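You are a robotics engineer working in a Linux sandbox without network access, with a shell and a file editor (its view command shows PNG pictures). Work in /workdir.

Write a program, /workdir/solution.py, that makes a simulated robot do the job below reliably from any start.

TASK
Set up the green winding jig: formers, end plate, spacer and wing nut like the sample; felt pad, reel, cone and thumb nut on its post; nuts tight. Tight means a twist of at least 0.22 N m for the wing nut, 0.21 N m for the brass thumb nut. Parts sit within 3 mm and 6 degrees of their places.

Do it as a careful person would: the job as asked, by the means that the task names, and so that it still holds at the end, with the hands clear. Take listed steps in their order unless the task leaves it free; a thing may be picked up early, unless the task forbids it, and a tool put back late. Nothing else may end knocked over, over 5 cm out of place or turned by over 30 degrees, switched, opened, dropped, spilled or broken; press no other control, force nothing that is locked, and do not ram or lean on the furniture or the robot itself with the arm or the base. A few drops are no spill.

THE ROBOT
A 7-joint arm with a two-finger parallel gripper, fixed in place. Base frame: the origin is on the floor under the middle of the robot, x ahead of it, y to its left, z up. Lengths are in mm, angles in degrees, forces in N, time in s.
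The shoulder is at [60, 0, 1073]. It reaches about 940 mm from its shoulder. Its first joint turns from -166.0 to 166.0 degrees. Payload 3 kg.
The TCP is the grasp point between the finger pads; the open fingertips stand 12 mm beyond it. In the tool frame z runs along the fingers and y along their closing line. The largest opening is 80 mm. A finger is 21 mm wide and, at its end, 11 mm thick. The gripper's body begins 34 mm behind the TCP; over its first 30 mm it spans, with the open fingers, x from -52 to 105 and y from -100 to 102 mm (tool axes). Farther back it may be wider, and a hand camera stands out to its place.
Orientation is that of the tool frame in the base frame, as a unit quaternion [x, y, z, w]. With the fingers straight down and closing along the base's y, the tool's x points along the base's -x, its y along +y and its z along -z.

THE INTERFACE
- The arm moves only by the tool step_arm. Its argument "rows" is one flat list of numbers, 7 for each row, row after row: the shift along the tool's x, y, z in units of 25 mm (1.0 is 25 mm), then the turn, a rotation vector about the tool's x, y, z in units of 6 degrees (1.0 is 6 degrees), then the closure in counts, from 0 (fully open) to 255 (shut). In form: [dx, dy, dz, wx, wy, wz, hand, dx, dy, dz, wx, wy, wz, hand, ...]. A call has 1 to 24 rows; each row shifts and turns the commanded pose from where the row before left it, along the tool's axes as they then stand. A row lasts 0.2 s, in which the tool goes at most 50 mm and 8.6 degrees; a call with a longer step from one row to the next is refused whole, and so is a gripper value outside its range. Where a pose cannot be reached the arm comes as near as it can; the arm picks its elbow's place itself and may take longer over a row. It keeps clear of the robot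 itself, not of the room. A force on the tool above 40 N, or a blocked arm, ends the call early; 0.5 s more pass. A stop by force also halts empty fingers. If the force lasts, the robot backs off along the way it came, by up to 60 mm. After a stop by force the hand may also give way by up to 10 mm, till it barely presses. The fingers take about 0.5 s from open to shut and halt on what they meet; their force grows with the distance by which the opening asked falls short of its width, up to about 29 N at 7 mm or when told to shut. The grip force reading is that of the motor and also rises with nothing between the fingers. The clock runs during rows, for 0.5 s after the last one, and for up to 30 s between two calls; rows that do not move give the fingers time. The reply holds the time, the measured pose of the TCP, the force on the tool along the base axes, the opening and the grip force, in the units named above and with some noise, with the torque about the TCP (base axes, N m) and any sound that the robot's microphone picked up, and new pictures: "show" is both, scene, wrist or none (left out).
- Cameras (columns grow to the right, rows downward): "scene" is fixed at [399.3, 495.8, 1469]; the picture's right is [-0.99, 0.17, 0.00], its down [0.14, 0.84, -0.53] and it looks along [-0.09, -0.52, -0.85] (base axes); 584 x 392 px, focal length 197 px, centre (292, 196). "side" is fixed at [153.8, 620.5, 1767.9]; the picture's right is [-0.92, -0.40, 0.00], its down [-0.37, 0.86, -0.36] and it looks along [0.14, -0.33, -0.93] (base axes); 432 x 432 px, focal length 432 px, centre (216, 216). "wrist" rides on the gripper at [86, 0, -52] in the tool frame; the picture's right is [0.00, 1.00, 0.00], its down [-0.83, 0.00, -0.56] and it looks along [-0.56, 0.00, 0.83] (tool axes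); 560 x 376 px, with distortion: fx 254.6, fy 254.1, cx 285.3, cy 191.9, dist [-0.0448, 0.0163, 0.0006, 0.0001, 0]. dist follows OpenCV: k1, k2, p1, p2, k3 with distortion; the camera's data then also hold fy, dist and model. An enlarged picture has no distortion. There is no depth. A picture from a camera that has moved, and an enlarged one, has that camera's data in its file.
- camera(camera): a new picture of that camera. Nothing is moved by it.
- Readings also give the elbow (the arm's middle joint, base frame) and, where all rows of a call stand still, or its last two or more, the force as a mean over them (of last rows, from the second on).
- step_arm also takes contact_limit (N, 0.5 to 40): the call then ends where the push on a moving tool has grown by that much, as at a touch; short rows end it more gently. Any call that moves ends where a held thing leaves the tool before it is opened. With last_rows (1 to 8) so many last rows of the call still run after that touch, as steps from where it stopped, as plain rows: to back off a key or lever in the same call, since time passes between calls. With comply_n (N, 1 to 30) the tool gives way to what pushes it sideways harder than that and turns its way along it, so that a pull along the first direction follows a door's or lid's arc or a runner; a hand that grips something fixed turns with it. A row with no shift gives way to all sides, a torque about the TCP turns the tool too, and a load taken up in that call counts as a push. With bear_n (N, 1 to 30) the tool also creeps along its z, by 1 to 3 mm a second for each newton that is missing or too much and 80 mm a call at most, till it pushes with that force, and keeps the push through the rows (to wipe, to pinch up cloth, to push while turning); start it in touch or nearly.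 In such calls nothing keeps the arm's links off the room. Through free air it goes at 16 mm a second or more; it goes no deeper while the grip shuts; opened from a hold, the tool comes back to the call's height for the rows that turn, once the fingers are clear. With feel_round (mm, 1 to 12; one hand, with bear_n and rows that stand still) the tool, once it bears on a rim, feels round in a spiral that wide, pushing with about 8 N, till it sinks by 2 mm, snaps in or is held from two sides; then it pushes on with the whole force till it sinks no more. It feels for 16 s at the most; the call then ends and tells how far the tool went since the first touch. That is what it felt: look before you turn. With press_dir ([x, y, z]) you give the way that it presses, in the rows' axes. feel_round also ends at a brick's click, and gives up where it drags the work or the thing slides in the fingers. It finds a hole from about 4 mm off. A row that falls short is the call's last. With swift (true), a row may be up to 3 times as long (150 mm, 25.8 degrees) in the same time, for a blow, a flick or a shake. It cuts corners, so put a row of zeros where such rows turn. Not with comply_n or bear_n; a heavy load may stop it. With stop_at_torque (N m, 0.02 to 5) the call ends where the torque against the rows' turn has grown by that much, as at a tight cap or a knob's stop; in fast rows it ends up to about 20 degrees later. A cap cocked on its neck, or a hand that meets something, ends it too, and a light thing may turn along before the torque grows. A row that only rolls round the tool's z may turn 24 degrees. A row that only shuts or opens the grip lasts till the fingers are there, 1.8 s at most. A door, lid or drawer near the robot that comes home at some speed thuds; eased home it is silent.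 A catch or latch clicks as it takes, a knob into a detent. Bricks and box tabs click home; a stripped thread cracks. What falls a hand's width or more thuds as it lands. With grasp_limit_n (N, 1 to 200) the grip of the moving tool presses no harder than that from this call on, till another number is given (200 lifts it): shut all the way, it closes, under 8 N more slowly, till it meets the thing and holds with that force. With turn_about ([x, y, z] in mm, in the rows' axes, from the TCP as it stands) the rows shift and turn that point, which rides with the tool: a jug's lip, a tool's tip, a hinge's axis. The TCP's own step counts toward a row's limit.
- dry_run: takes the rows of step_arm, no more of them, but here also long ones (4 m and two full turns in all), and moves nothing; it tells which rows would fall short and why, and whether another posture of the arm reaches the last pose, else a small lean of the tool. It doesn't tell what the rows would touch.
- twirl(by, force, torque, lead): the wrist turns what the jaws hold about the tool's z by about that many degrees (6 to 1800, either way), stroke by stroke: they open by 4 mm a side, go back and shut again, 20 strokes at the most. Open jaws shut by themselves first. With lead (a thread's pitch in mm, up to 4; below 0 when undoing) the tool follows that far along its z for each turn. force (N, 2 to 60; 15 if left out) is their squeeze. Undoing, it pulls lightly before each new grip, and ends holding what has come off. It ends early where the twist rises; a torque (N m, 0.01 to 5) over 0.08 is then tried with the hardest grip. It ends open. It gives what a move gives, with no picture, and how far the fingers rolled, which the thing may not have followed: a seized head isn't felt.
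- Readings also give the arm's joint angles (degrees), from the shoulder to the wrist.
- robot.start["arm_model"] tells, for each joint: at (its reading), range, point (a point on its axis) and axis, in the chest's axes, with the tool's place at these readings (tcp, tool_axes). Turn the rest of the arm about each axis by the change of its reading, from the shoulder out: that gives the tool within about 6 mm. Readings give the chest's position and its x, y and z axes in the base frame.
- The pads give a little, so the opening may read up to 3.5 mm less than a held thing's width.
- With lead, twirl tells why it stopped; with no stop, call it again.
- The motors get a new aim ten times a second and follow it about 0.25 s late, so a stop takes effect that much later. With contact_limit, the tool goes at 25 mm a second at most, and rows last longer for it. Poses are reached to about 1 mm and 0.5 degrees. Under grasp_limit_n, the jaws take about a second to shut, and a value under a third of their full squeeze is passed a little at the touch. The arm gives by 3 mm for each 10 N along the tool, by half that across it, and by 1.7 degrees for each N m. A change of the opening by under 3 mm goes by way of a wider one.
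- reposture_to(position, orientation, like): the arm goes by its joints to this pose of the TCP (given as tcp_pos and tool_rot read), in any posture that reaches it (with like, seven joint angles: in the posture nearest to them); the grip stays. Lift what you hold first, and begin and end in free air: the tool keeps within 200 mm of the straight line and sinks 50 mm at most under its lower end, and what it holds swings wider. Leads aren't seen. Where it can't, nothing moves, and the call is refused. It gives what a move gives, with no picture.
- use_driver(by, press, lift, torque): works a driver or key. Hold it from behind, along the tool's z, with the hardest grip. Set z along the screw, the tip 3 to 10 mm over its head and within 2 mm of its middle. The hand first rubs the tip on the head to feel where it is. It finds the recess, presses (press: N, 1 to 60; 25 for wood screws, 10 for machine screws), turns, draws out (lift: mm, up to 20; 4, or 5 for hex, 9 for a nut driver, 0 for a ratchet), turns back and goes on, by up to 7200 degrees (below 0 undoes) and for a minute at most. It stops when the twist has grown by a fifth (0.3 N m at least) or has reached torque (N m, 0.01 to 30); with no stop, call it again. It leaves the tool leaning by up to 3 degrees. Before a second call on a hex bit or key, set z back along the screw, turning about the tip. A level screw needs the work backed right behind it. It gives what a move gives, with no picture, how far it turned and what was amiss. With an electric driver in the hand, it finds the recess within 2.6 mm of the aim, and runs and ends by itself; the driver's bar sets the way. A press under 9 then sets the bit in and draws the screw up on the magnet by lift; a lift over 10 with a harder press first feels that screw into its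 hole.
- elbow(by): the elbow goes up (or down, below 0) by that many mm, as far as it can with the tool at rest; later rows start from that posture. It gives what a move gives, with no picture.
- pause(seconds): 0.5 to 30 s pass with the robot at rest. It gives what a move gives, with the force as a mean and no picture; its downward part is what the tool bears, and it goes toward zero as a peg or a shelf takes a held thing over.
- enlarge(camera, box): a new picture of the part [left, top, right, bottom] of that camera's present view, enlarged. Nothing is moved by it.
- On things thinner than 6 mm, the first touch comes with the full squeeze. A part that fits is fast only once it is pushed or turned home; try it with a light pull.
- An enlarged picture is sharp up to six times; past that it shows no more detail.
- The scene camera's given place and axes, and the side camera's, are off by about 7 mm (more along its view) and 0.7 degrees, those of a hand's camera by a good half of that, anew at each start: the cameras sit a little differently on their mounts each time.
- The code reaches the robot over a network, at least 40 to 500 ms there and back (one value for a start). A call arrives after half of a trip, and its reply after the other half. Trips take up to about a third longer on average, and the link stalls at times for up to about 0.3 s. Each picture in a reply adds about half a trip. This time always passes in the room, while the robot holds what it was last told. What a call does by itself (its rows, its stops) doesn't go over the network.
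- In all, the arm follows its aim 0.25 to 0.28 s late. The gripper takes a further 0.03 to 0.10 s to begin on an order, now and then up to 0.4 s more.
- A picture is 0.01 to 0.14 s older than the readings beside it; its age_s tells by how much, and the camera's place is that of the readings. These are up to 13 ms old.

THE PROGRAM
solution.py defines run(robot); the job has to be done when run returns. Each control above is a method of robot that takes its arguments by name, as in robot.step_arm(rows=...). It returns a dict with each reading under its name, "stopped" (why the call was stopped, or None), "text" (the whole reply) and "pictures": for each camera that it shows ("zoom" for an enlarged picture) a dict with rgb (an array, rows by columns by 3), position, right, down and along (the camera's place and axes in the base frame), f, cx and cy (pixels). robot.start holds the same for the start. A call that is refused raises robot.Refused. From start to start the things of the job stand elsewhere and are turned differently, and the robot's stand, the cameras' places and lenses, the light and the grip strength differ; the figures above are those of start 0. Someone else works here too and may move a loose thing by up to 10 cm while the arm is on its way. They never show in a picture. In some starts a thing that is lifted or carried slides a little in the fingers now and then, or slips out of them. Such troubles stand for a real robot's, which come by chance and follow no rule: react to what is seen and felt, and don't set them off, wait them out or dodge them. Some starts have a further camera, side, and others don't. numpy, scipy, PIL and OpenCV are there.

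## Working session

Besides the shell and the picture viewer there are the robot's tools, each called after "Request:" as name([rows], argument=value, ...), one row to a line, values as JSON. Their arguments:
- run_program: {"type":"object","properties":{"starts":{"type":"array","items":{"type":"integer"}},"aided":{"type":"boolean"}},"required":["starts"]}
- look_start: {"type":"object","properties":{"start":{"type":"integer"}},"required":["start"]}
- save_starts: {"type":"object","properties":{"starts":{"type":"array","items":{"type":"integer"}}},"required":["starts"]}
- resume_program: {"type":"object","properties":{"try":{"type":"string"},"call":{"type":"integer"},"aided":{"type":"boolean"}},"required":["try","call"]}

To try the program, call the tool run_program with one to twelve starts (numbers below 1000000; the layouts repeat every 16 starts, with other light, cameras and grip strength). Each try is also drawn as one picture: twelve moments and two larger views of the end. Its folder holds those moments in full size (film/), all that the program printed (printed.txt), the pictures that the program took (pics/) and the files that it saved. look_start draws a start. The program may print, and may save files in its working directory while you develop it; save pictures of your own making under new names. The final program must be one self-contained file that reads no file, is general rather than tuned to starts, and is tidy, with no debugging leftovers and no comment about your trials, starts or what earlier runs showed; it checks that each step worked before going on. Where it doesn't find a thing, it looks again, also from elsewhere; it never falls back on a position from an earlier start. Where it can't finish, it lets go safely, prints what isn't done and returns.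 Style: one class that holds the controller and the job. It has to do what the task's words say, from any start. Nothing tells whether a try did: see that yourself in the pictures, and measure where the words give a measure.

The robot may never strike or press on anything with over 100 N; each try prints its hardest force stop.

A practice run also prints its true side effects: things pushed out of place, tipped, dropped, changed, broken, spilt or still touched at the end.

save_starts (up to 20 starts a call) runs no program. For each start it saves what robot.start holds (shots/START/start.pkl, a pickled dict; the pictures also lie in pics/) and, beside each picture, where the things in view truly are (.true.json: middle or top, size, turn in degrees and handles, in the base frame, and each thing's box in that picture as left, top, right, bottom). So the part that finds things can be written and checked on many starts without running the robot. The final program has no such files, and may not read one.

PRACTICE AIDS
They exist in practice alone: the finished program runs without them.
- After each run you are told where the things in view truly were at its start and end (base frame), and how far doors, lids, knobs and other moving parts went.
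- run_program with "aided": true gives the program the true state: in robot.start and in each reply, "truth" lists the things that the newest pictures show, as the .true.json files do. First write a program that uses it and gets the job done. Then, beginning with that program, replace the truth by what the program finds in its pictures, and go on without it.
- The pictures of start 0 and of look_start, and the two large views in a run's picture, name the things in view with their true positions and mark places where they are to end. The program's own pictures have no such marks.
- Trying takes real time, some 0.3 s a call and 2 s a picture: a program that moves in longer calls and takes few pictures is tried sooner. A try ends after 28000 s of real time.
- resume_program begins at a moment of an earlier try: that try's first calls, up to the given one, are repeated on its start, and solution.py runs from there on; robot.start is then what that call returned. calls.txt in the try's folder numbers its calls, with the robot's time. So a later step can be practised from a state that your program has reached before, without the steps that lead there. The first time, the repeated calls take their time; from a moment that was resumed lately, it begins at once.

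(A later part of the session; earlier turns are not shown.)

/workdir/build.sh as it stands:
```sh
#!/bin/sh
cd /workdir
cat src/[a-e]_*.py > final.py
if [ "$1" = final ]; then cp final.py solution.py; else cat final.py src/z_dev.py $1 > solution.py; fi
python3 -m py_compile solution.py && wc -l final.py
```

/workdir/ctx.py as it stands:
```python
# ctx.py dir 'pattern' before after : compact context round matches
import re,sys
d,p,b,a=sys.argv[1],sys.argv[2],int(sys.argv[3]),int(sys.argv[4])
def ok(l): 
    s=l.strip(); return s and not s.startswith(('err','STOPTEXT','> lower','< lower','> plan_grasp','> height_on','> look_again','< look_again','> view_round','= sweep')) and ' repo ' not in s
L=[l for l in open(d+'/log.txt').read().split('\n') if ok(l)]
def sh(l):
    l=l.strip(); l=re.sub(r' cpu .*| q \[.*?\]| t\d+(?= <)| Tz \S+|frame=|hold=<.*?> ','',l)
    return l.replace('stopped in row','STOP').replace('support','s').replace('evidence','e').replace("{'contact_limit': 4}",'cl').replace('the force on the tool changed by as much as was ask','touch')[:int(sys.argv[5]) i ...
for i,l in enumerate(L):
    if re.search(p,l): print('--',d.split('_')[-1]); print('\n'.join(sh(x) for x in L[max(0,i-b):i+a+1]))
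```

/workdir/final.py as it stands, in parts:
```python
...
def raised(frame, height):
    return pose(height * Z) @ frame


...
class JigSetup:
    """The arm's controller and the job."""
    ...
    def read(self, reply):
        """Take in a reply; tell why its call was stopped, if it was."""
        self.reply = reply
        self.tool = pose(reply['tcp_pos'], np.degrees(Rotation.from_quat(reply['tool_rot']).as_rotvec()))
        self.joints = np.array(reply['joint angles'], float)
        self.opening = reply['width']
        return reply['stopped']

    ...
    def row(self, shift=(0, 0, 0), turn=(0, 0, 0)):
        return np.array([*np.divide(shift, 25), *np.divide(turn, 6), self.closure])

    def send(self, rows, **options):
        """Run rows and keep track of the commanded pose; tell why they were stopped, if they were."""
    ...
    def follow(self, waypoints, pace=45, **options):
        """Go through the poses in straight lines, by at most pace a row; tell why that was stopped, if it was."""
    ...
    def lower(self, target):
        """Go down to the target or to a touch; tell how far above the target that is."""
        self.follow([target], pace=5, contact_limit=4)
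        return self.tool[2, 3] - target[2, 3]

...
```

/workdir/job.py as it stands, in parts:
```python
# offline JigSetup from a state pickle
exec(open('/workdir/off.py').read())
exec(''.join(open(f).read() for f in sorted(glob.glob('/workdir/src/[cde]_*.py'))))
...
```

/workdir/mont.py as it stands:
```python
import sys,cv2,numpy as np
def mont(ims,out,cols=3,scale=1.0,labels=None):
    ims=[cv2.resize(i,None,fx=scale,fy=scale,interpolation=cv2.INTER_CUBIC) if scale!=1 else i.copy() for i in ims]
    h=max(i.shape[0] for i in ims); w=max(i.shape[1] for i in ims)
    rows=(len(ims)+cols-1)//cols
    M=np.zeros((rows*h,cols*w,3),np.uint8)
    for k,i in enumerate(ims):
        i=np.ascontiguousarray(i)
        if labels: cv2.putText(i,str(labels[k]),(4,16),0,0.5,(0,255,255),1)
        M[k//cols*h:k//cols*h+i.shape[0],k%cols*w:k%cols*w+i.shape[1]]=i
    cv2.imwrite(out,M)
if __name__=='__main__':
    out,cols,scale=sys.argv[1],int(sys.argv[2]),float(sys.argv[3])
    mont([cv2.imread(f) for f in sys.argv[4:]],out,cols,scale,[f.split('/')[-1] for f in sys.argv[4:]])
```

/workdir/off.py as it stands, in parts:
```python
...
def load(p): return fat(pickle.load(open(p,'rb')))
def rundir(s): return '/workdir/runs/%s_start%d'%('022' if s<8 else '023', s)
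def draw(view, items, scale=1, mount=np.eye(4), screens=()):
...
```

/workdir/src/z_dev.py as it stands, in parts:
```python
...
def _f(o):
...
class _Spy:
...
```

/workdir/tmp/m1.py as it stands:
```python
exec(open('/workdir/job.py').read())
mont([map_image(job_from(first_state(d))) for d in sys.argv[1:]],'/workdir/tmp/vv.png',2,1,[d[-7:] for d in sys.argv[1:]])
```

```bash
cd /workdir && cat > vv.py <<'EOF'
# vv.py dir:n dir:n ... -> tmp/vv.png   (dir like 025_0)
exec(open('/workdir/off.py').read())
ims=[]; d=None
for a in sys.argv[1:]:
    if ':' in a: d,a=a.split(':'); d='/workdir/runs/'+d.replace('_','_start')
    if a.endswith('.png'): im=cv2.imread(d+'/'+a)
    else: im=draw(load('%s/v%03d.pkl'%(d,int(a)))['view'],[])
    im=cv2.resize(im,(int(im.shape[1]*300/im.shape[0]),300),interpolation=cv2.INTER_AREA)
    cv2.putText(im,d.split('start')[-1]+':'+a,(4,18),0,.6,(0,255,255),2); ims.append(im)
W=max(i.shape[1] for i in ims); C=3 if len(ims)!=4 and len(ims)!=8 else (2 if len(ims)==4 else 4)
ims=[np.pad(i,((0,0),(0,W-i.shape[1]),(0,0))) for i in ims]
while len(ims)%C: ims.append(0*ims[0])
cv2.imwrite('/workdir/tmp/vv.png',np.vstack([np.hstack(ims[i:i+C]) for i in range(0,len(ims),C)]))
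EOF
python3 vv.py 025_0:69 025_4:55 025_14:51 025_2:49 50 31; grep -h -A1 'contact_limit' runs/025_start*/log.txt | grep -c err;  python3 ctx.py runs/025_start0 '#290 ' 0 12; python3 ctx.py runs/025_start14 '#167 ' 0 12;  python3 ctx.py runs/025_start4 '#179 ' 0 12
```

```text
174
-- start0
#290 step 10 cl <549.9 364.8 787.7 y150.0 t0.3> F [0.0, -0.4, -0.5] w 58.5 0.0 STOP 9: touche
< pick_up False
< height_on_pin None
> pick_up felt pad
< plan_grasp {tool=<549.5 365.2 773.7 y-30.1 t0.0> span=44.19 opening=58.19 cost=0.79}
#291 step 6  <550.3 362.4 1004.3 y150.0 t0.1> F [-0.4, 0.7, -0.6] w 58.5 0.0
#293 step 1  <549.3 365.5 1005.3 y-30.4 t0.2> F [0.2, 0.2, 0.1] w 58.5 0.0
#294 step 5  <549.9 364.8 821.6 y-30.4 t0.2> F [-0.6, -0.6, 0.6] w 58.5 0.0
= fit [view70] {<550.5 364.8 760.2 y134.9 t0.0> s=0.82 e=84.89}
#296 step 1  <550.5 364.4 821.1 y-30.4 t0.2> F [0.6, -0.3, -0.2] w 58.5 0.1
#297 step 10 cl <550.1 364.6 774.0 y-30.4 t0.2> F [-0.9, -1.1, 0.5] w 58.5 0.0
#298 step 1  <550.1 364.6 774.1 y-30.4 t0.2> F [-0.3, -0.5, 0.1] w 43.0 28.9
< pick_up True
-- start14
#167 step 10 cl <626.0 -440.6 790.8 y157.7 t0.3> F [0.0, -1.1, 0.6] w 60.1 0.0 STOP 9: touche
< pick_up False
< height_on_pin None
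> pick_up end plate
< plan_grasp {tool=<624.6 -440.0 773.8 y-34.1 t0.0> span=51.50 opening=65.50 cost=3.58}
#168 step 6  <624.7 -436.3 1002.8 y157.7 t0.1> F [-1.1, -0.7, -1.0] w 60.1 0.1
#170 step 1  <625.0 -440.4 1005.4 y-34.0 t0.3> F [-0.6, 0.5, -0.2] w 65.8 0.1
#171 step 5  <627.6 -438.6 821.4 y-34.1 t0.1> F [-0.1, 0.5, 0.1] w 65.8 0.0
= fit [view52] {<624.2 -440.4 760.3 y157.5 t0.0> s=0.78 e=135.55}
#173 step 1  <626.1 -439.6 820.8 y-34.6 t0.1> F [-0.5, -1.0, -0.2] w 65.8 0.0
#174 step 10 cl <625.0 -440.3 774.0 y-34.6 t0.1> F [0.5, 0.0, 1.4] w 65.8 0.0
#175 step 1  <625.0 -440.2 773.9 y-34.6 t0.1> F [0.3, -0.1, -0.2] w 45.1 23.7
< pick_up True
-- start4
#179 step 14 cl <395.2 428.1 789.2 y-136.6 t0.1> F [0.3, -0.7, 0.2] w 60.1 0.1 STOP 12: touch
< pick_up False
< height_on_pin None
> pick_up end plate
< plan_grasp {tool=<395.0 428.6 773.5 y43.6 t0.0> span=46.00 opening=60.00 cost=2.08}
#180 step 6  <396.7 428.3 1006.8 y-136.6 t0.1> F [-0.1, -0.5, -0.4] w 60.1 0.1
#182 step 1  <395.0 428.8 1005.0 y43.3 t0.3> F [0.3, 0.8, 0.1] w 60.1 0.0
#183 step 4  <393.6 431.4 840.2 y43.8 t0.1> F [1.2, -0.4, 0.0] w 60.1 0.1
= fit [view56] {<394.4 428.6 760.0 y-136.4 t0.0> s=0.79 e=137.24}
#185 step 1  <393.3 429.8 839.5 y43.8 t0.1> F [0.9, 0.1, -0.4] w 60.1 0.1
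#186 step 14 cl <393.9 429.5 773.8 y43.8 t0.3> F [0.1, -0.2, 0.4] w 60.1 0.1
#187 step 1  <393.9 429.4 773.7 y43.7 t0.3> F [1.1, 0.3, -0.2] w 45.0 24.0
< pick_up True
```

View /workdir/tmp/vv.png

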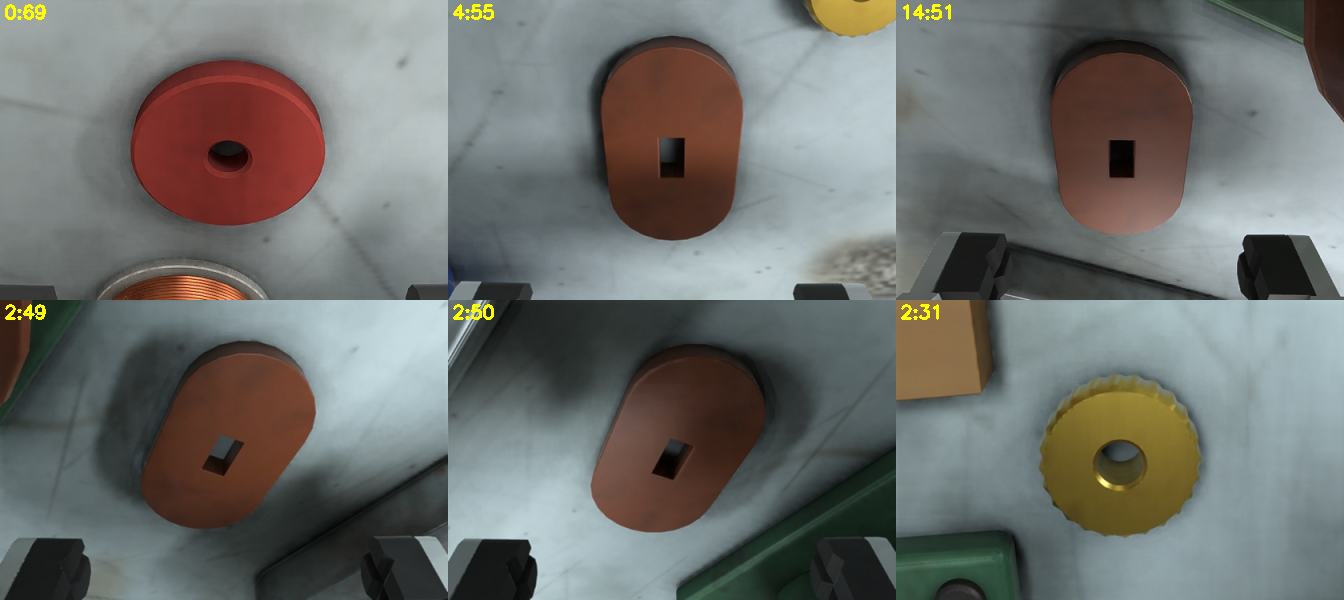

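```bash
cd /workdir && grep -n '#28[5-9] \|#29[0-7] ' runs/025_start0/log.txt | grep -o '#[0-9]* \|q \[.*\]' | paste -sd' ' ; cat > tmp/x2.py <<'EOF'

def run(robot):
    job = JigSetup.__new__(JigSetup); vars(job).update(_pickle.load(open('/workdir/runs/025_start0/state_felt_pad_283.pkl', 'rb')))
    job.robot = _Spy(robot); job.read(robot.start); job.aim = job.tool; job.closure = int((80 - job.opening) / 80 * 255)
    def show(tag): print(tag, _f(job.tool), job.reply['ft_force'], job.reply['torque'], job.reply['stopped'])
    top = job.tool; show('start')
    for k in range(3):
        job.lower(raised(top, 774 - top[2, 3])); show('lower')
        if job.reply['stopped']:
            job.send([job.row(1.5 * Z), job.row(1.5 * Z)] + [job.row()] * 3); show('push')
            job.robot.camera(camera='scene'); job.robot.camera(camera='side'); job.robot.camera(camera='wrist')
        job.follow([top])
EOF
ls runs/025_start0/state_felt*; ./build.sh tmp/x2.py
```

```text
#285  q [36, 14, 1, 110, 0, 56, 67] #286  q [36, 14, 1, 110, 0, 56, 67] #287  q [36, 32, 1, 113, -1, 35, 68] #289  q [36, 32, 1, 113, -1, 35, 68] #290  q [36, 36, 0, 113, -1, 31, 68] #291  q [36, 14, 1, 110, 0, 56, 67] #292  q [36, 14, 1, 110, 0, 56, -113] #293  q [36, 14, 1, 110, 0, 56, -112] #294  q [36, 32, 1, 113, -1, 35, -112] #296  q [36, 32, 1, 113, -1, 35, -112] #297  q [37, 38, 0, 112, 0, 30, -113]
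runs/025_start0/state_felt_pad_283.pkl
1337 final.py
```

Request:
resume_program(try="025_start0", call=289)

```text
start 0: the program ran to its end; ended at 535 s after 10 calls; force stops 0; side effects: none; picture: runs/029_start0/film.png
truly, at the start (base frame, mm): largest former middle [484.0, 265.0, 767.0], turned -32.0 degrees; large former middle [326.0, 416.0, 767.0], turned 106.0 degrees; small former middle [557.0, 146.0, 767.0], turned -103.0 degrees; smallest former middle [395.0, 324.0, 767.0], turned -39.0 degrees; end plate middle [372.0, 531.0, 765.0], turned -139.0 degrees; aluminium spacer middle [472.0, 511.0, 768.0], turned -56.0 degrees; red felt pad middle [550.0, 366.0, 764.0], turned -57.0 degrees; copper reel middle [602.0, 320.0, 782.0], turned -45.0 degrees; black cone middle [243.0, 615.0, 770.0], turned -157.0 degrees; wing nut middle [447.0, 445.0, 768.0], turned 58.0 degrees; brass thumb nut middle [230.0, 446.0, 773.0], turned 8.0 degrees
truly, at the end (base frame, mm): largest former middle [161.0, 602.0, 820.0], turned -45.0 degrees; large former middle [161.0, 602.0, 834.0], turned 135.0 degrees; small former middle [161.0, 602.0, 849.0], turned -45.0 degrees; smallest former middle [161.0, 602.0, 864.0], turned -44.0 degrees; end plate middle [161.0, 603.0, 877.0], turned -45.0 degrees; aluminium spacer middle [161.0, 602.0, 890.0], turned -28.0 degrees; red felt pad middle [550.0, 366.0, 764.0], turned -57.0 degrees; copper reel middle [602.0, 320.0, 782.0], turned -45.0 degrees; black cone middle [471.0, 387.0, 768.0], turned -170.0 degrees; wing nut middle [161.0, 602.0, 908.0], turned -101.0 degrees; brass thumb nut middle [518.0, 449.0, 767.0], turned 54.0 degrees; oil can middle [713.0, 360.0, 853.0],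 turned 151.0 degrees; rewound fan stator middle [707.0, 566.0, 837.0], turned -155.0 degrees; rewound fan bottom cover middle [707.0, 566.0, 778.0], turned -155.0 degrees; plastic tub middle [502.0, 700.0, 803.0], turned 135.0 degrees
start <548.7 367.5 819.8 y150.1 t0.3> [-0.2, 0.4, 0.6] [-0.01, 0.0, 0.04] None
lower <549.7 365.2 789.0 y149.7 t0.1> [0.6, -0.5, 0.3] [-0.03, 0.0, 0.0] stopped in row 9: the force on the tool changed by as much as was asked; the commanded pose now lies on the row's line, as far along as the tool got
push <549.5 365.4 785.7 y149.7 t0.0> [0.2, 0.4, 0.6] [0.02, 0.0, -0.01] None
lower <547.3 367.4 773.9 y150.2 t0.0> [0.4, 0.1, 0.0] [0.01, 0.03, 0.01] None
lower <548.1 367.0 774.3 y150.2 t0.0> [0.2, 0.3, -0.1] [-0.01, -0.02, -0.02] None
```

```bash
cd /workdir && wc -l src/*.py && cat src/a_geometry.py src/b_pictures.py
```

```text
  275 src/a_geometry.py
  313 src/b_pictures.py
  178 src/c_arm.py
  262 src/d_find.py
  309 src/e_handle.py
   84 src/z_dev.py
 1421 total
"""Set up the green winding jig.

The hand camera finds the jig and the parts by fitting solid models to the edges in its pictures.
Lengths are in mm, angles in degrees, forces in N and twists in N m; poses are 4 x 4 matrices.
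"""
from functools import lru_cache
from itertools import product, takewhile
from types import SimpleNamespace as Record

import cv2
import numpy as np
from numpy.linalg import inv, norm
from scipy import fft, ndimage, optimize
from scipy.spatial.transform import Rotation

X, Y, Z = np.eye(3)


# ---------------------------------------------------------------- poses

def pose(position=(0, 0, 0), rotation=(0, 0, 0)):
    """The pose with this position and rotation vector."""
    matrix = np.eye(4)
    matrix[:3, :3] = cv2.Rodrigues(np.radians(np.asarray(rotation, float)))[0]
    matrix[:3, 3] = position
    return matrix


def spin(rotation):
    return pose(rotation=rotation)


def place_of(frame):
    return frame[:3, 3]


def rotation_of(frame):
    return np.degrees(Rotation.from_matrix(frame[:3, :3]).as_rotvec())


def bearing_of(vector):
    return np.degrees(np.arctan2(vector[1], vector[0]))


def yaw_of(frame):
    return bearing_of(frame[:3, 0])


def tilt_of(frame):
    return np.degrees(np.arccos(np.clip(frame[2, 2], -1, 1)))


def lean_of(tool):
    """How far a tool that points down is turned about its closing line; above 0 its camera is raised."""
    return np.degrees(np.arctan2(tool[2, 0], -tool[2, 2]))


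def raised(frame, height):
    return pose(height * Z) @ frame


def moved(frame, points):
    return np.asarray(points, float) @ frame[:3, :3].T + frame[:3, 3]


def unit(vectors):
    return vectors / (norm(vectors, axis=-1, keepdims=True) + 1e-12)


def wrapped(degrees, period=360):
    return (degrees + period / 2) % period - period / 2


def pointing_down(position, yaw, lean=0):
    """The tool's pose with the fingers down and the camera toward yaw."""
    return pose(position, yaw * Z) @ spin(180 * X) @ spin(lean * Y)


# ---------------------------------------------------------------- models

def oval(radius, z, half_length=None):
    """A level circle, or an oval with straight sides along x."""
    t = (np.arange(32) + .5) * np.pi / 16
    stretch = 0 if half_length is None else half_length - radius
    x, y = radius / np.cos(np.pi / 32) * np.array([np.cos(t), np.sin(t)])
    return np.column_stack([x + stretch * np.sign(x), y, 0 * t + z])


def oblong(x0, x1, y0, y1, z):
    return np.array([[x0, y0, z], [x1, y0, z], [x1, y1, z], [x0, y1, z]], float)


def disc(radius, z0, z1, half_length=None, x=0, y=0):
    return tuple(oval(radius, z, half_length) + (x, y, 0) for z in (z0, z1))


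def block(x0, x1, y0, y1, z0, z1):
    return oblong(x0, x1, y0, y1, z0), oblong(x0, x1, y0, y1, z1)


def model(solids, mouths=(), spacing=2.):
    """Edge samples and face planes of convex solids, each given by two rings of corners.

    A mouth is the rim of a hole, with the normal of the face that it lies in.
    """
    edges, planes = [], []
    for low, high in solids:
        middle = (low.mean(0) + high.mean(0)) / 2
        cap = unit(np.cross(low[1] - low[0], low[2] - low[1]))
        cap *= np.sign(cap @ (high[0] - low[0]))
        sides = unit(np.cross(np.roll(low, -1, 0) - low, high - low))
        sides *= np.sign(((low - middle) * sides).sum(1))[:, None]
        normals = np.vstack([sides, -cap, cap])
        planes.append((normals, (normals * np.vstack([low, low[0], high[0]])).sum(1)))
        for i in range(len(low)):
            edges += [(low[i - 1], low[i], sides[i - 1], -cap), (high[i - 1], high[i], sides[i - 1], cap),
                      (low[i], high[i], sides[i - 1], sides[i])]
    edges += [(rim[i - 1], rim[i], normal, normal) for rim, normal in mouths for i in range(len(rim))]
    samples = []
    for start, end, left, right in edges:
        count = int(np.ceil(norm(end - start) / spacing))
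        sharp = left is right or left @ right < .85
        samples += [[*start + (end - start) * (i + .5) / count, *(end - start) / count, *left, *right, sharp]
                    for i in range(count)]
    samples = np.array(samples)
    corners = np.vstack([np.vstack(solid) for solid in solids])
    middle = (corners.min(0) + corners.max(0)) / 2
    return Record(points=samples[:, :3], steps=samples[:, 3:6], left=samples[:, 6:9], right=samples[:, 9:12],
                  sharp=samples[:, 12] > 0, solids=solids, planes=planes, corners=corners, middle=middle,
                  radius=norm(corners - middle, axis=1).max())


def hidden(shape, points, eye, slack=.25):
    """Which points the shape hides from the eye (all in the shape's frame)."""
    behind = np.zeros(len(points), bool)
    for normals, offsets in shape.planes:
        depth = offsets - slack - points @ normals.T
        rate = (eye - points) @ normals.T
        crossing = depth / np.where(np.abs(rate) < 1e-9, 1e-9, rate)
        enters = np.where(rate <= -1e-9, crossing, 0).max(1)
        leaves = np.where(rate > -1e-9, crossing, 1).min(1)
        behind |= np.maximum(enters, 0) < np.minimum(leaves, 1)
    return behind


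def outline(shape, frame, eye, screens=()):
    """The edge samples of a shape that show from the eye; screens are (shape, pose) in front of it."""
    own_eye = moved(inv(frame), eye)
    sight = own_eye - shape.points
    left, right = (sight * shape.left).sum(1) > 0, (sight * shape.right).sum(1) > 0
    shown = np.flatnonzero(np.where(shape.sharp, left | right, left != right))
    shown = shown[~hidden(shape, shape.points[shown], own_eye)]
    for screen, screen_frame in screens:
        into = inv(screen_frame)
        shown = shown[~hidden(screen, moved(into @ frame, shape.points[shown]), moved(into, eye))]
    return shape.points[shown], shape.steps[shown]


def skin(solids, spacing):
    """Points all over the faces of six-sided solids."""
    points = []
    for low, high in solids:
        edges = low[1] - low[0], low[3] - low[0], high[0] - low[0]
        shares = np.array(list(product(*[np.linspace(0, 1, int(norm(edge) / spacing) + 2) for edge in edges])))
        u, v, w = shares[(shares % 1 == 0).any(1)].T[..., None]
        a, b, c, d = low[:, None] + w * (high - low)[:, None]
        points.append((1 - v) * (a + u * (b - a)) + v * (d + u * (c - d)))
    return np.vstack(points)


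def fingers(opening):
    """The solids of the fingers, in the tool frame."""
    def section(side, inner, outer, z):
        return oblong(-10.5, 10.5, side * (opening / 2 + inner), side * (opening / 2 + outer), z)
    links = [((0, 12, -4), (0, 11, 12)), ((6, 26, -22), (5, 14, -4)), ((6, 27, -34), (6, 26, -22))]
    return [(section(side, *back), section(side, *front)) for side in (-1, 1) for back, front in links]


@lru_cache
def finger_skin(opening):
    return skin(fingers(opening), 3.5)


def make_part(name, solids, hole, colour, width, grip, **more):
    """A part stands on z = 0; the pads take it across its width at the height grip.

    face is the height of the top round its hole, period the turn after which it looks the same (0 if round),
    sink how far it dips into the part below, tip_height the lowest that the fingertips may reach beside it,
    turns and slides the ways to take it, and stroke and twist, for a nut, how far and how hard to turn it.
    """
    traits = dict(face=solids[-1][1][0, 2], period=0, reversible=False, sink=0, tip_height=1.5,
                  turns=range(0, 360, 15), slides=(0, -6, 6), stroke=0, twist=0)
    part = Record(name=name, colour=colour, width=width, grip=grip, frame=None, last_place=None, mounted=False,
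                  failed_grasps=[], **{**traits, **more})
    part.shape = model(solids, [(hole + part.face * Z, Z), (hole, -Z)], spacing=2.5 if width > 30 else 1.5)
    return part


def make_stacks():
    """The parts for the spindle, as on the sample, and those for the post, each from the bottom up."""
    slot = oblong(-8.35, 8.35, -4.35, 4.35, 0)
    oblong_grips = dict(period=180, slides=(0, -14, 14),
                        turns=[side + skew for side in (0, 180) for skew in range(-24, 25, 12)])
    wing = np.array([[5.3, 0, 8.5], [13.5, 0, 17.5], [17.6, 0, 16.3], [18.4, 0, 11], [11.5, 0, 3.5], [8, 0, 2.5]])
    wings = [(wing * [side, 1, 1] - 1.7 * Y, wing * [side, 1, 1] + 1.7 * Y) for side in (-1, 1)]
    sizes = {'largest': (38, 58), 'large': (34, 53), 'small': (30, 48), 'smallest': (26, 43)}
    spindle = [
        *[make_part(f'{size} former', [disc(radius, 0, 2, length), disc(radius - 10, 2, 15, length - 10)], slot,
                    'wood', 2 * radius - 20, 9.5, tip_height=4, **oblong_grips)
          for size, (radius, length) in sizes.items()],
        make_part('end plate', [disc(23, 0, 10, 40)], slot, 'brown', 46, 5, reversible=True, **oblong_grips),
        make_part('spacer', [disc(11, 0, 16)], oval(5.2, 0), 'grey', 22, 8, reversible=True, tip_height=3),
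        make_part('wing nut', [*wings, disc(7.9, 0, 8.5)], oval(4.7, 0), 'grey', 16, 6, period=180,
                  turns=range(0, 360, 90), stroke=180, twist=.22)]
    post = [
        make_part('felt pad', [disc(22, 0, 8)], oval(4.5, 0), 'red', 44, 4, reversible=True),
        make_part('reel', [disc(27, 0, 2.5), disc(23.7, 2.5, 41.5), disc(27, 41.5, 44)], oval(6.9, 0), 'grey', 54, 42,
                  reversible=True),
        make_part('cone', [(oval(5.25, 0), oval(6.75, 6)), disc(14, 6, 16)], oval(4.9, 0), 'black', 28, 11,
                  sink=6, tip_height=7),
        make_part('thumb nut', [disc(8.5, 0, 5), disc(14.6, 5, 14.3)], oval(4.9, 0), 'brass', 30, 10,
                  tip_height=5.5, stroke=132, twist=.21)]
    for pin, stack in ((SPINDLE, spindle), (POST, post)):
        height = pin.seat
        for part in stack:
            part.pin, part.seat = pin, height - part.sink
            height = part.seat + part.face
    return spindle, post


def attitudes(part, tilts):
    """The ways that the part may lie with these tilts, as poses that put its middle on the origin."""
    return [spin(azimuth * Z) @ spin(tilt * Y) @ spin(turn * Z) @ pose(-part.shape.middle)
            for tilt in tilts if tilt <= 90 or not part.reversible
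            for azimuth in np.linspace(0, 360, max(1, round(20 * np.sin(np.radians(tilt)))), endpoint=False)
            for turn in range(0, part.period or 1, 30 if tilt % 180 else 10)]


def squared(part, frame):
    """The pose made level if it nearly is, with the choices that the part's symmetry leaves made one way."""
    attitude = frame @ spin(180 * X) if part.reversible and frame[2, 2] < 0 else frame
    axis, tilt = attitude[:3, 2], tilt_of(attitude)
    if np.radians(tilt) * part.shape.radius < 2.3:
        attitude = spin(yaw_of(frame) * Z)
    elif not part.period:
        attitude = spin(bearing_of(axis) * Z) @ spin(tilt * Y)
    return pose(moved(frame, part.shape.middle), rotation_of(attitude)) @ pose(-part.shape.middle)


SPINDLE = Record(x=49.5, seat=52, tip=150)
POST = Record(x=-70.5, seat=20, tip=94.5)
JIG = model([block(-106.6, 106.6, -54.4, 54.4, 0, 12), block(-15, 25, -15, 15, 12, 36),
             disc(28, 12, 44.5, x=SPINDLE.x), disc(35.7, 44.5, SPINDLE.seat, x=SPINDLE.x),
             block(SPINDLE.x - 3.75, SPINDLE.x + 3.75, -7.8, 7.8, SPINDLE.seat, 120.3),
             disc(3.8, 120.3, SPINDLE.tip, x=SPINDLE.x),
             disc(23.8, 12, POST.seat, x=POST.x), disc(3.9, POST.seat, POST.tip, x=POST.x),
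             *[disc(5.2, 12, 14, x=x, y=y) for x in (-97.4, 97.4) for y in (-44.9, 44.9)]], spacing=4)
THREAD_PITCH, NUT_ENTRY = 1.25, 4.5
USUAL_BENCH = 760
COLOURS = {  # the ranges of brightness, red over green and blue over green, where the bench has 1
    'wood': ((.35, 2), (1.1, 1.45), (.52, .82)), 'brown': ((.15, 1), (1.28, 2.1), (.66, 1.02)),
    'red': ((.15, 1), (2, 6), (.6, 1.3)), 'brass': ((.12, 2), (.95, 1.45), (.1, .66)),
    'black': ((0, .52), (.84, 1.16), (.84, 1.16)), 'grey': ((.2, 3), (.88, 1.14), (.86, 1.14))}

SHOULDER = np.array([60., 0, 1073])
CAMERA = pose((86, 0, -52), -34.2 * Y) @ spin(90 * Z)
FINGERTIP, PALM = 12, 34
BODY_SKIN = skin([(oblong(-32, 32, -102, 102, -100), oblong(-25, 25, -102, 102, -PALM)),
                  block(-52, -30, -17, 17, -90, -44), block(30, 106, -18, 18, -100, -46),
                  block(-52, 52, -52, 52, -150, -100)], 5.5)
LEAN_LIMITS = (-33, 40)
TRAVEL_HEIGHT, HOVER = 245, 46
MARGINS = np.array([0, 1.5, 3, 6, 12, 24])


# ---------------------------------------------------------------- pictures

def make_view(picture):
    """A picture free of distortion, with its camera's matrix and pose."""
    lens = np.array([[picture['f'], 0, picture['cx'] - .5],
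                     [0, picture.get('fy') or picture['f'], picture['cy'] - .5], [0, 0, 1]])
    rgb = np.ascontiguousarray(picture['rgb'])
    if picture.get('dist') is not None:
        maps = cv2.initUndistortRectifyMap(lens, np.array(picture['dist'], float), None, lens, rgb.shape[1::-1],
                                           cv2.CV_32FC1)
        rgb = cv2.remap(rgb, *maps, cv2.INTER_CUBIC, borderMode=cv2.BORDER_REPLICATE)
    axes = Rotation.from_matrix(np.column_stack([picture['right'], picture['down'], picture['along']]))
    frame = pose(picture['position'], np.degrees(axes.as_rotvec()))
    rgb = rgb.astype(np.float32)
    return Record(rgb=rgb, tone=cv2.GaussianBlur(16 * np.sqrt(rgb + 8), (0, 0), .7), lens=lens, frame=frame,
                  clear=np.ones(rgb.shape[:2], np.float32))


def pixels(lens, camera, points):
    rays = moved(inv(camera), points) @ lens.T
    return rays[..., :2] / np.maximum(rays[..., 2:], 1)


def sample(image, spots):
    spots = np.asarray(spots, np.float32)
    return cv2.remap(image, spots.reshape(len(spots), -1, 2), None, cv2.INTER_LINEAR).reshape(
        spots.shape[:-1] + image.shape[2:])


def make_grid(frame, size, cell):
    """A level grid of (columns, rows) cells centred on the frame; matrix takes a cell to the base frame."""
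    corner = pose((-(size[0] // 2) * cell, -(size[1] // 2) * cell, 0))
    return Record(matrix=frame @ corner @ np.diag([cell, cell, 1, 1]), size=tuple(size), cell=cell)


def cells(grid, points):
    return moved(inv(grid.matrix), points)[..., :2]


def rectify(view, image, grid, height=0):
    """One of the view's images laid onto the grid's plane, raised by height; 0 where it doesn't show."""
    homography = view.lens @ (inv(view.frame) @ grid.matrix @ pose(height * Z))[:3, [0, 1, 3]]
    flat = cv2.warpPerspective(image, homography, grid.size, flags=cv2.INTER_LINEAR | cv2.WARP_INVERSE_MAP)
    across, down, depth = homography[2]
    flat[across * np.arange(grid.size[0]) <= -depth - down * np.arange(grid.size[1])[:, None]] = 0
    return flat


def edge_field(view, grid, height=0):
    """Edges on the grid as complex numbers with twice the gradient's angle, and where the view shows the grid."""
    shrink = grid.cell * view.lens[0, 0] / norm(place_of(view.frame) - moved(grid.matrix, (*np.divide(grid.size, 2), 0)))
    tone = cv2.GaussianBlur(view.tone, (0, 0), .5 * shrink) if shrink > 1.5 else view.tone
    flat = rectify(view, tone, grid, height)
    shown = cv2.erode(rectify(view, view.clear, grid, height), np.ones((3, 3))) > .99
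    across, down = cv2.Sobel(flat, -1, 1, 0, scale=.125), cv2.Sobel(flat, -1, 0, 1, scale=.125)
    ones = np.ones(3, np.float32)
    field = (across ** 2 - down ** 2) @ ones + 2j * ((across * down) @ ones)
    return shown * field / (np.abs(field) + 25), shown


def edge_stamp(grid, points, steps):
    """The edge field that these samples (in cells) would make."""
    stamp = np.zeros(grid.size[::-1], np.complex64)
    along = steps @ [1, 1j]
    values = -along ** 2 / (np.abs(along) + 1e-9)
    low = np.floor(points).astype(int)
    for corner in product((0, 1), repeat=2):
        share = np.prod(1 - np.abs(points - low - corner), axis=1)
        np.add.at(stamp, tuple(((low + corner) % grid.size).T[::-1]), share * values)
    return stamp


def sweep(shape, views, guesses, reach, rises=(0,), cell=1., screens=(), keep=1):
    """Slide each guessed pose by up to reach, and up by each of rises; give those that meet the most edges."""
    centre = np.mean([moved(guess, shape.middle) for guess in guesses], axis=0)
    size = fft.next_fast_len(int(2 * (1.4 * shape.radius + 1.5 * reach) / cell))
    grid = make_grid(pose(centre), (size, size), cell)
    eyes = [place_of(view.frame) for view in views]
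    waves = 2j * np.pi * fft.fftfreq(size)
    spectra = []
    for view, eye in zip(views, eyes):
        drifts = np.outer(rises, (centre - eye)[:2] / (eye - centre)[2]) / cell
        phases = np.exp(waves * drifts[:, 0, None, None] + waves[:, None] * drifts[:, 1, None, None])
        spectra.append((fft.fft2(edge_field(view, grid)[0]) * phases).astype(np.complex64))
    slides = np.arange(-int(reach / cell), int(reach / cell) + 1)
    found = []
    for guess in guesses:
        total = 0
        for eye, spectrum in zip(eyes, spectra):
            points, steps = outline(shape, guess, eye, screens)
            rays = moved(guess, [points, points + steps]) - eye
            starts, ends = cells(grid, eye + rays * (centre - eye)[2] / rays[..., 2:])
            stamp = edge_stamp(grid, starts, ends - starts)
            total = total + spectrum * np.conj(fft.fft2(stamp))
        scores = fft.ifft2(total).real[:, slides[:, None], slides]
        rise, row, column = np.unravel_index(scores.argmax(), scores.shape)
        found.append((scores.max(), pose((slides[column] * cell, slides[row] * cell, rises[rise])) @ guess))
    return [frame for _, frame in sorted(found, key=lambda entry: -entry[0])[:keep]]


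def match_edges(shape, frame, view, span, screens):
    """For the edge samples in sight, the nearest edge in the picture within span across them."""
    points, steps = outline(shape, frame, place_of(view.frame), screens)
    spots = pixels(view.lens, view.frame, moved(frame, points))
    if len(points):
        shown = sample(view.clear, spots) > .99
        points, steps, spots = points[shown], steps[shown], spots[shown]
    if not len(points):
        return None
    scale = view.lens[0, 0] / norm(moved(frame, shape.middle) - place_of(view.frame))
    along = pixels(view.lens, view.frame, moved(frame, points + steps)) - spots
    lengths, along = norm(along, axis=1) / scale, unit(along)
    across = along[:, ::-1] * [1, -1]
    reach, stride = max(span * scale, 2), max(scale / 8, .5)
    offsets = stride * np.arange(-int(reach / stride) - 2, int(reach / stride) + 3)
    lines = spots[:, None] + offsets[:, None] * across[:, None]
    profile = sum(sample(view.tone, lines + 3 * stride * k * along[:, None]) for k in (-1, 0, 1)) / 3
    slope = norm(profile[:, 2:] - profile[:, :-2], axis=2)
    before, here, after = slope[:, :-2], slope[:, 1:-1], slope[:, 2:]
    merit = ((here > before) & (here >= after)) * np.sqrt(here) * np.exp(-(offsets[2:-2] / reach) ** 2)
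    best = np.arange(len(points)), merit.argmax(1)
    bend = np.minimum(before[best] - 2 * here[best] + after[best], -1e-6)
    offset = offsets[2:-2][best[1]] + stride * np.clip((before[best] - after[best]) / (2 * bend), -1, 1)
    strength = (merit[best] > 0) * np.clip((here[best] - 1.5) / 4, 0, 1)
    return Record(view=view, points=points, targets=spots + offset[:, None] * across, across=across / scale,
                  misses=offset / scale, lengths=lengths, strength=strength, blur=max(.4, .9 / scale))


FIXED = (.001,) * 6
SLIDING = (30, 30, .001, .001, .001, .001)
LEVEL = (30, 30, .001, .001, .001, 30)
FREE = (10, 10, 10, 30, 30, 30)


def fit(shape, frame, views, freedom, spans=(2.5, 1.5, .8, .8), screens=()):
    """Fit a pose to the edges in the views; freedom is its room to shift along the axes and to turn about them.

    support is the share of the outline that lies on edges, evidence the length of it less a part of the rest.
    """
    centre, stiffness, change = moved(frame, shape.middle), np.array(freedom, float) ** -2, np.zeros(6)

    def changed(values):
        return pose(centre + values[:3], values[3:]) @ pose(-centre) @ frame

    def misses(values):
        return np.concatenate([((pixels(m.view.lens, m.view.frame, moved(changed(values), m.points)) - m.targets)
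                                * m.across).sum(1) for m in matches])

    for span in spans:
        matches = [m for m in (match_edges(shape, changed(change), view, span, screens) for view in views) if m]
        if not matches:
            return Record(frame=frame, support=0., evidence=0.)
        trust = np.concatenate([m.lengths * m.strength / m.blur ** 2 for m in matches])
        blur = np.concatenate([np.full(len(m.points), m.blur) for m in matches])
        now, step = misses(change), np.zeros(6)
        slopes = np.column_stack([(misses(change + .01 * nudge) - now) / .01 for nudge in np.eye(6)])
        for _ in range(4):
            weights = trust / (1 + ((now + slopes @ step) / np.maximum(span / 3, blur / 2)) ** 2)
            step = -np.linalg.solve(slopes.T * weights @ slopes + np.diag(stiffness),
                                    slopes.T * weights @ now + stiffness * change)
        change = change + step
    lengths = np.concatenate([m.lengths for m in matches])
    agreement = np.concatenate([m.strength for m in matches]) * np.exp(-(misses(change) / blur) ** 2 / 2)
    return Record(frame=changed(change), support=lengths @ agreement / lengths.sum(),
                  evidence=lengths @ (agreement - .35) / len(views))


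def best_fit(shape, guesses, views, freedom, screens=()):
    return max((fit(shape, guess, views, freedom, screens=screens) for guess in guesses), key=lambda f: f.evidence)


def solve_mount(jig, views):
    """The jig's pose and the camera's offset from its given mount that best explain all views; or None."""
    marks, sightings = JIG.points[::10], []
    for view in views:
        shown = sample(view.clear, pixels(view.lens, view.frame, moved(jig, marks))) > .99
        if shown.mean() > .5:
            own = fit(JIG, sweep(JIG, [view], [jig], 26, cell=2)[0], [view], (20, 20, 20, 3, 3, 3), (5, 3, 2, 1))
            if own.support > .45:
                sightings.append((view, marks[shown], pixels(view.lens, view.frame, moved(own.frame, marks[shown]))))

    def unpack(values):
        return jig @ pose(values[:3], values[3] * Z), pose(values[4:7], values[7:])

    def misses(values):
        frame, mount = unpack(values)
        return np.concatenate([values[4:] / [4, 4, 8, .6, .6, .6], *[
            (pixels(view.lens, view.frame @ mount, moved(frame, points)) - spots).ravel() * 300 / view.lens[0, 0]
            for view, points, spots in sightings]])

    solution = optimize.least_squares(misses, np.zeros(10), loss='soft_l1')
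    return unpack(solution.x) if len(sightings) > 4 and np.median(np.abs(solution.fun)) < 1 else None


def spot_jig(view):
    """The rough pose, up to half a turn, of a green patch of the jig's size within the arm's reach; or None."""
    grid = make_grid(pose((SHOULDER[0], 0, USUAL_BENCH + 12)), (640, 640), 3)
    red, green, blue = np.moveaxis(rectify(view, view.rgb / np.median(view.rgb, (0, 1)) ** .5, grid), 2, 0)
    mask = (green > 1.2 * red + .1) & (green > 1.08 * blue + .1)
    mask = cv2.morphologyEx(cv2.morphologyEx(mask.astype(np.uint8), cv2.MORPH_OPEN, np.ones((3, 3))),
                            cv2.MORPH_CLOSE, np.ones((9, 9)))
    best, least = None, 110
    for contour in cv2.findContours(mask, cv2.RETR_EXTERNAL, cv2.CHAIN_APPROX_SIMPLE)[0]:
        centre, sides, yaw = cv2.minAreaRect(contour)
        misfit = norm(np.sort(sides) * grid.cell - (109, 213))
        position = moved(grid.matrix, (*centre, -12))
        if misfit < least and 250 < norm((position - SHOULDER)[:2]) < 880:
            best, least = pose(position, (yaw + 90 * (sides[0] < sides[1])) * Z), misfit
    return best


def recognise_jig(view):
    """The jig's pose from one view of the hand camera; or None."""
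    rough = spot_jig(view)
    if rough is None:
        return None
    guesses = [rough @ spin((half + turn) * Z) for half in (0, 180) for turn in range(-6, 7, 2)]
    found = fit(JIG, sweep(JIG, [view], guesses, 30, cell=2)[0], [view], (30, 30, 30, 3, 3, 30), (5, 3, 2))
    return pose(place_of(found.frame), yaw_of(found.frame) * Z) if found.support > .5 else None


def bench_colour(views, grid):
    shades = np.vstack([rectify(view, view.rgb, grid)[rectify(view, view.clear, grid) > .99][::17] for view in views])
    return np.median(shades[shades.sum(1) > np.median(shades.sum(1))], axis=0)


def coloured(rgb, colour):
    """Which of these colours, given as shares of the bench's, are the named one."""
    red, green, blue = np.moveaxis(rgb + .01, -1, 0)
    tones = (red + green + blue) / 3, red / green, blue / green
    return np.all([(low < tone) & (tone < high) for tone, (low, high) in zip(tones, COLOURS[colour])], axis=0)


def has_colour(part, frame, views):
    """Whether the part, lying so, shows its colour in the views."""
    marks = moved(frame, np.vstack([oval(.35 * part.width, z) for z in (part.face - 1, part.face - 3)]))
    return max(coloured(sample(view.rgb, pixels(view.lens, view.frame, marks)), part.colour).mean()
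               for view in views) > .45


def mosaic(views, grid, height):
    """The views' edges and colours, blended on the grid's plane raised by height."""
    edges, rgb, weights = 0, 0, .02
    rows, columns = np.indices(grid.size[::-1], np.float32)
    for view in views:
        field, shown = edge_field(view, grid, height)
        column, row = map(float, cells(grid, place_of(view.frame)))
        weight = shown / (1 + (((columns - column) ** 2 + (rows - row) ** 2) * (grid.cell / 180) ** 2) ** 2)
        edges, weights = edges + weight * field, weights + weight
        rgb = rgb + weight[..., None] * rectify(view, view.rgb, grid, height)
    return Record(grid=grid, edges=edges / weights, rgb=rgb / weights[..., None])


def likely_places(part, plan):
    """Level poses where a mosaic looks most like the part: in its outline, its colour and as a patch of its size."""
    grid, spectrum = plan.grid, fft.fft2(plan.edges)
    turns, outlines = range(0, part.period or 1, 10), []
    for turn in turns:
        points, steps = outline(part.shape, spin(turn * Z), 1e4 * Z)
        top = points[:, 2] > part.face - 4
        points, steps = (moved(spin(turn * Z), samples[top])[:, :2] / grid.cell for samples in (points, steps))
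        stamp = edge_stamp(grid, points, steps)
        outlines.append(fft.ifft2(spectrum * np.conj(fft.fft2(stamp))).real / norm(steps, axis=1).sum())
    size = max(part.width, part.shape.radius) / grid.cell

    def blurred(layer, share):
        return cv2.GaussianBlur(layer.astype(np.float32), (0, 0), share * size)

    tint = coloured(plan.rgb, part.colour)
    if part.colour == 'grey':
        straight = np.hypot(blurred(plan.edges.real, .75), blurred(plan.edges.imag, .75))
        patch = blurred(np.abs(plan.edges), .3) - blurred(np.abs(plan.edges), 1) - straight
    else:
        patch = blurred(tint, .3) - blurred(tint, 1)
    score = (np.max(outlines, axis=0) + patch) * (.3 + blurred(tint, .3))
    peaks = np.argwhere((score == ndimage.maximum_filter(score, int(1.5 * size))) & (score > .1))
    return [pose(moved(grid.matrix, (column, row, 0)),
                 (yaw_of(grid.matrix) + turns[np.argmax([layer[row, column] for layer in outlines])]) * Z)
            for row, column in peaks[np.argsort(-score[tuple(peaks.T)])[:25]]]


def cover(image, spots, value):
    """Fill the convex hull of the spots."""
    return cv2.fillConvexPoly(image, cv2.convexHull(np.round(16 * spots).astype(np.int32)), value, shift=4)


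def carve(views, grid, things):
    """The heights of whatever else than the known things hides the bench in the views, and where the bench is."""
    levels = np.arange(0, 220, 6)
    seen, free = np.zeros((2, len(levels), *grid.size[::-1]), np.uint8)
    for view in views:
        unknown = np.ones(view.clear.shape, np.uint8)
        for shape, frame in things:
            for solid in shape.solids:
                cover(unknown, pixels(view.lens, view.frame, moved(frame, np.vstack(solid))), 0)
        gap = cv2.distanceTransform(unknown, cv2.DIST_L2, 3)
        rgb = cv2.GaussianBlur(view.rgb, (0, 0), 1) + .02
        brightness = rgb.mean(2)
        neutral = np.ptp(rgb, axis=2) < .11 * brightness
        plain = (gap < 3) | neutral & ((gap < 10) | (brightness > .62 * np.percentile(brightness[neutral], 75)))
        verdict = view.clear * (1 + cv2.morphologyEx(plain.astype(np.uint8), cv2.MORPH_CLOSE, np.ones((3, 3))))
        for level, height in enumerate(levels):
            layer = rectify(view, verdict, grid, height)
            seen[level] += layer > .99
            free[level] += layer > 1.99
    bare = cv2.morphologyEx((free[0] > .8 * seen[0]).astype(np.uint8), cv2.MORPH_OPEN, np.ones((7, 7)))
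    left, top, width, depth = cv2.boundingRect(
        max(cv2.findContours(bare, cv2.RETR_EXTERNAL, cv2.CHAIN_APPROX_SIMPLE)[0], key=cv2.contourArea))
    bench = cv2.rectangle(0 * bare, (left + 2, top + 2), (left + width - 3, top + depth - 3), 1, cv2.FILLED)
    filled = np.logical_and.accumulate((free < 2) & (free <= .3 * seen)).sum(0).astype(np.float32)
    return cv2.morphologyEx(bench * filled * levels[1].item(), cv2.MORPH_OPEN, np.ones((2, 2))), bench
```

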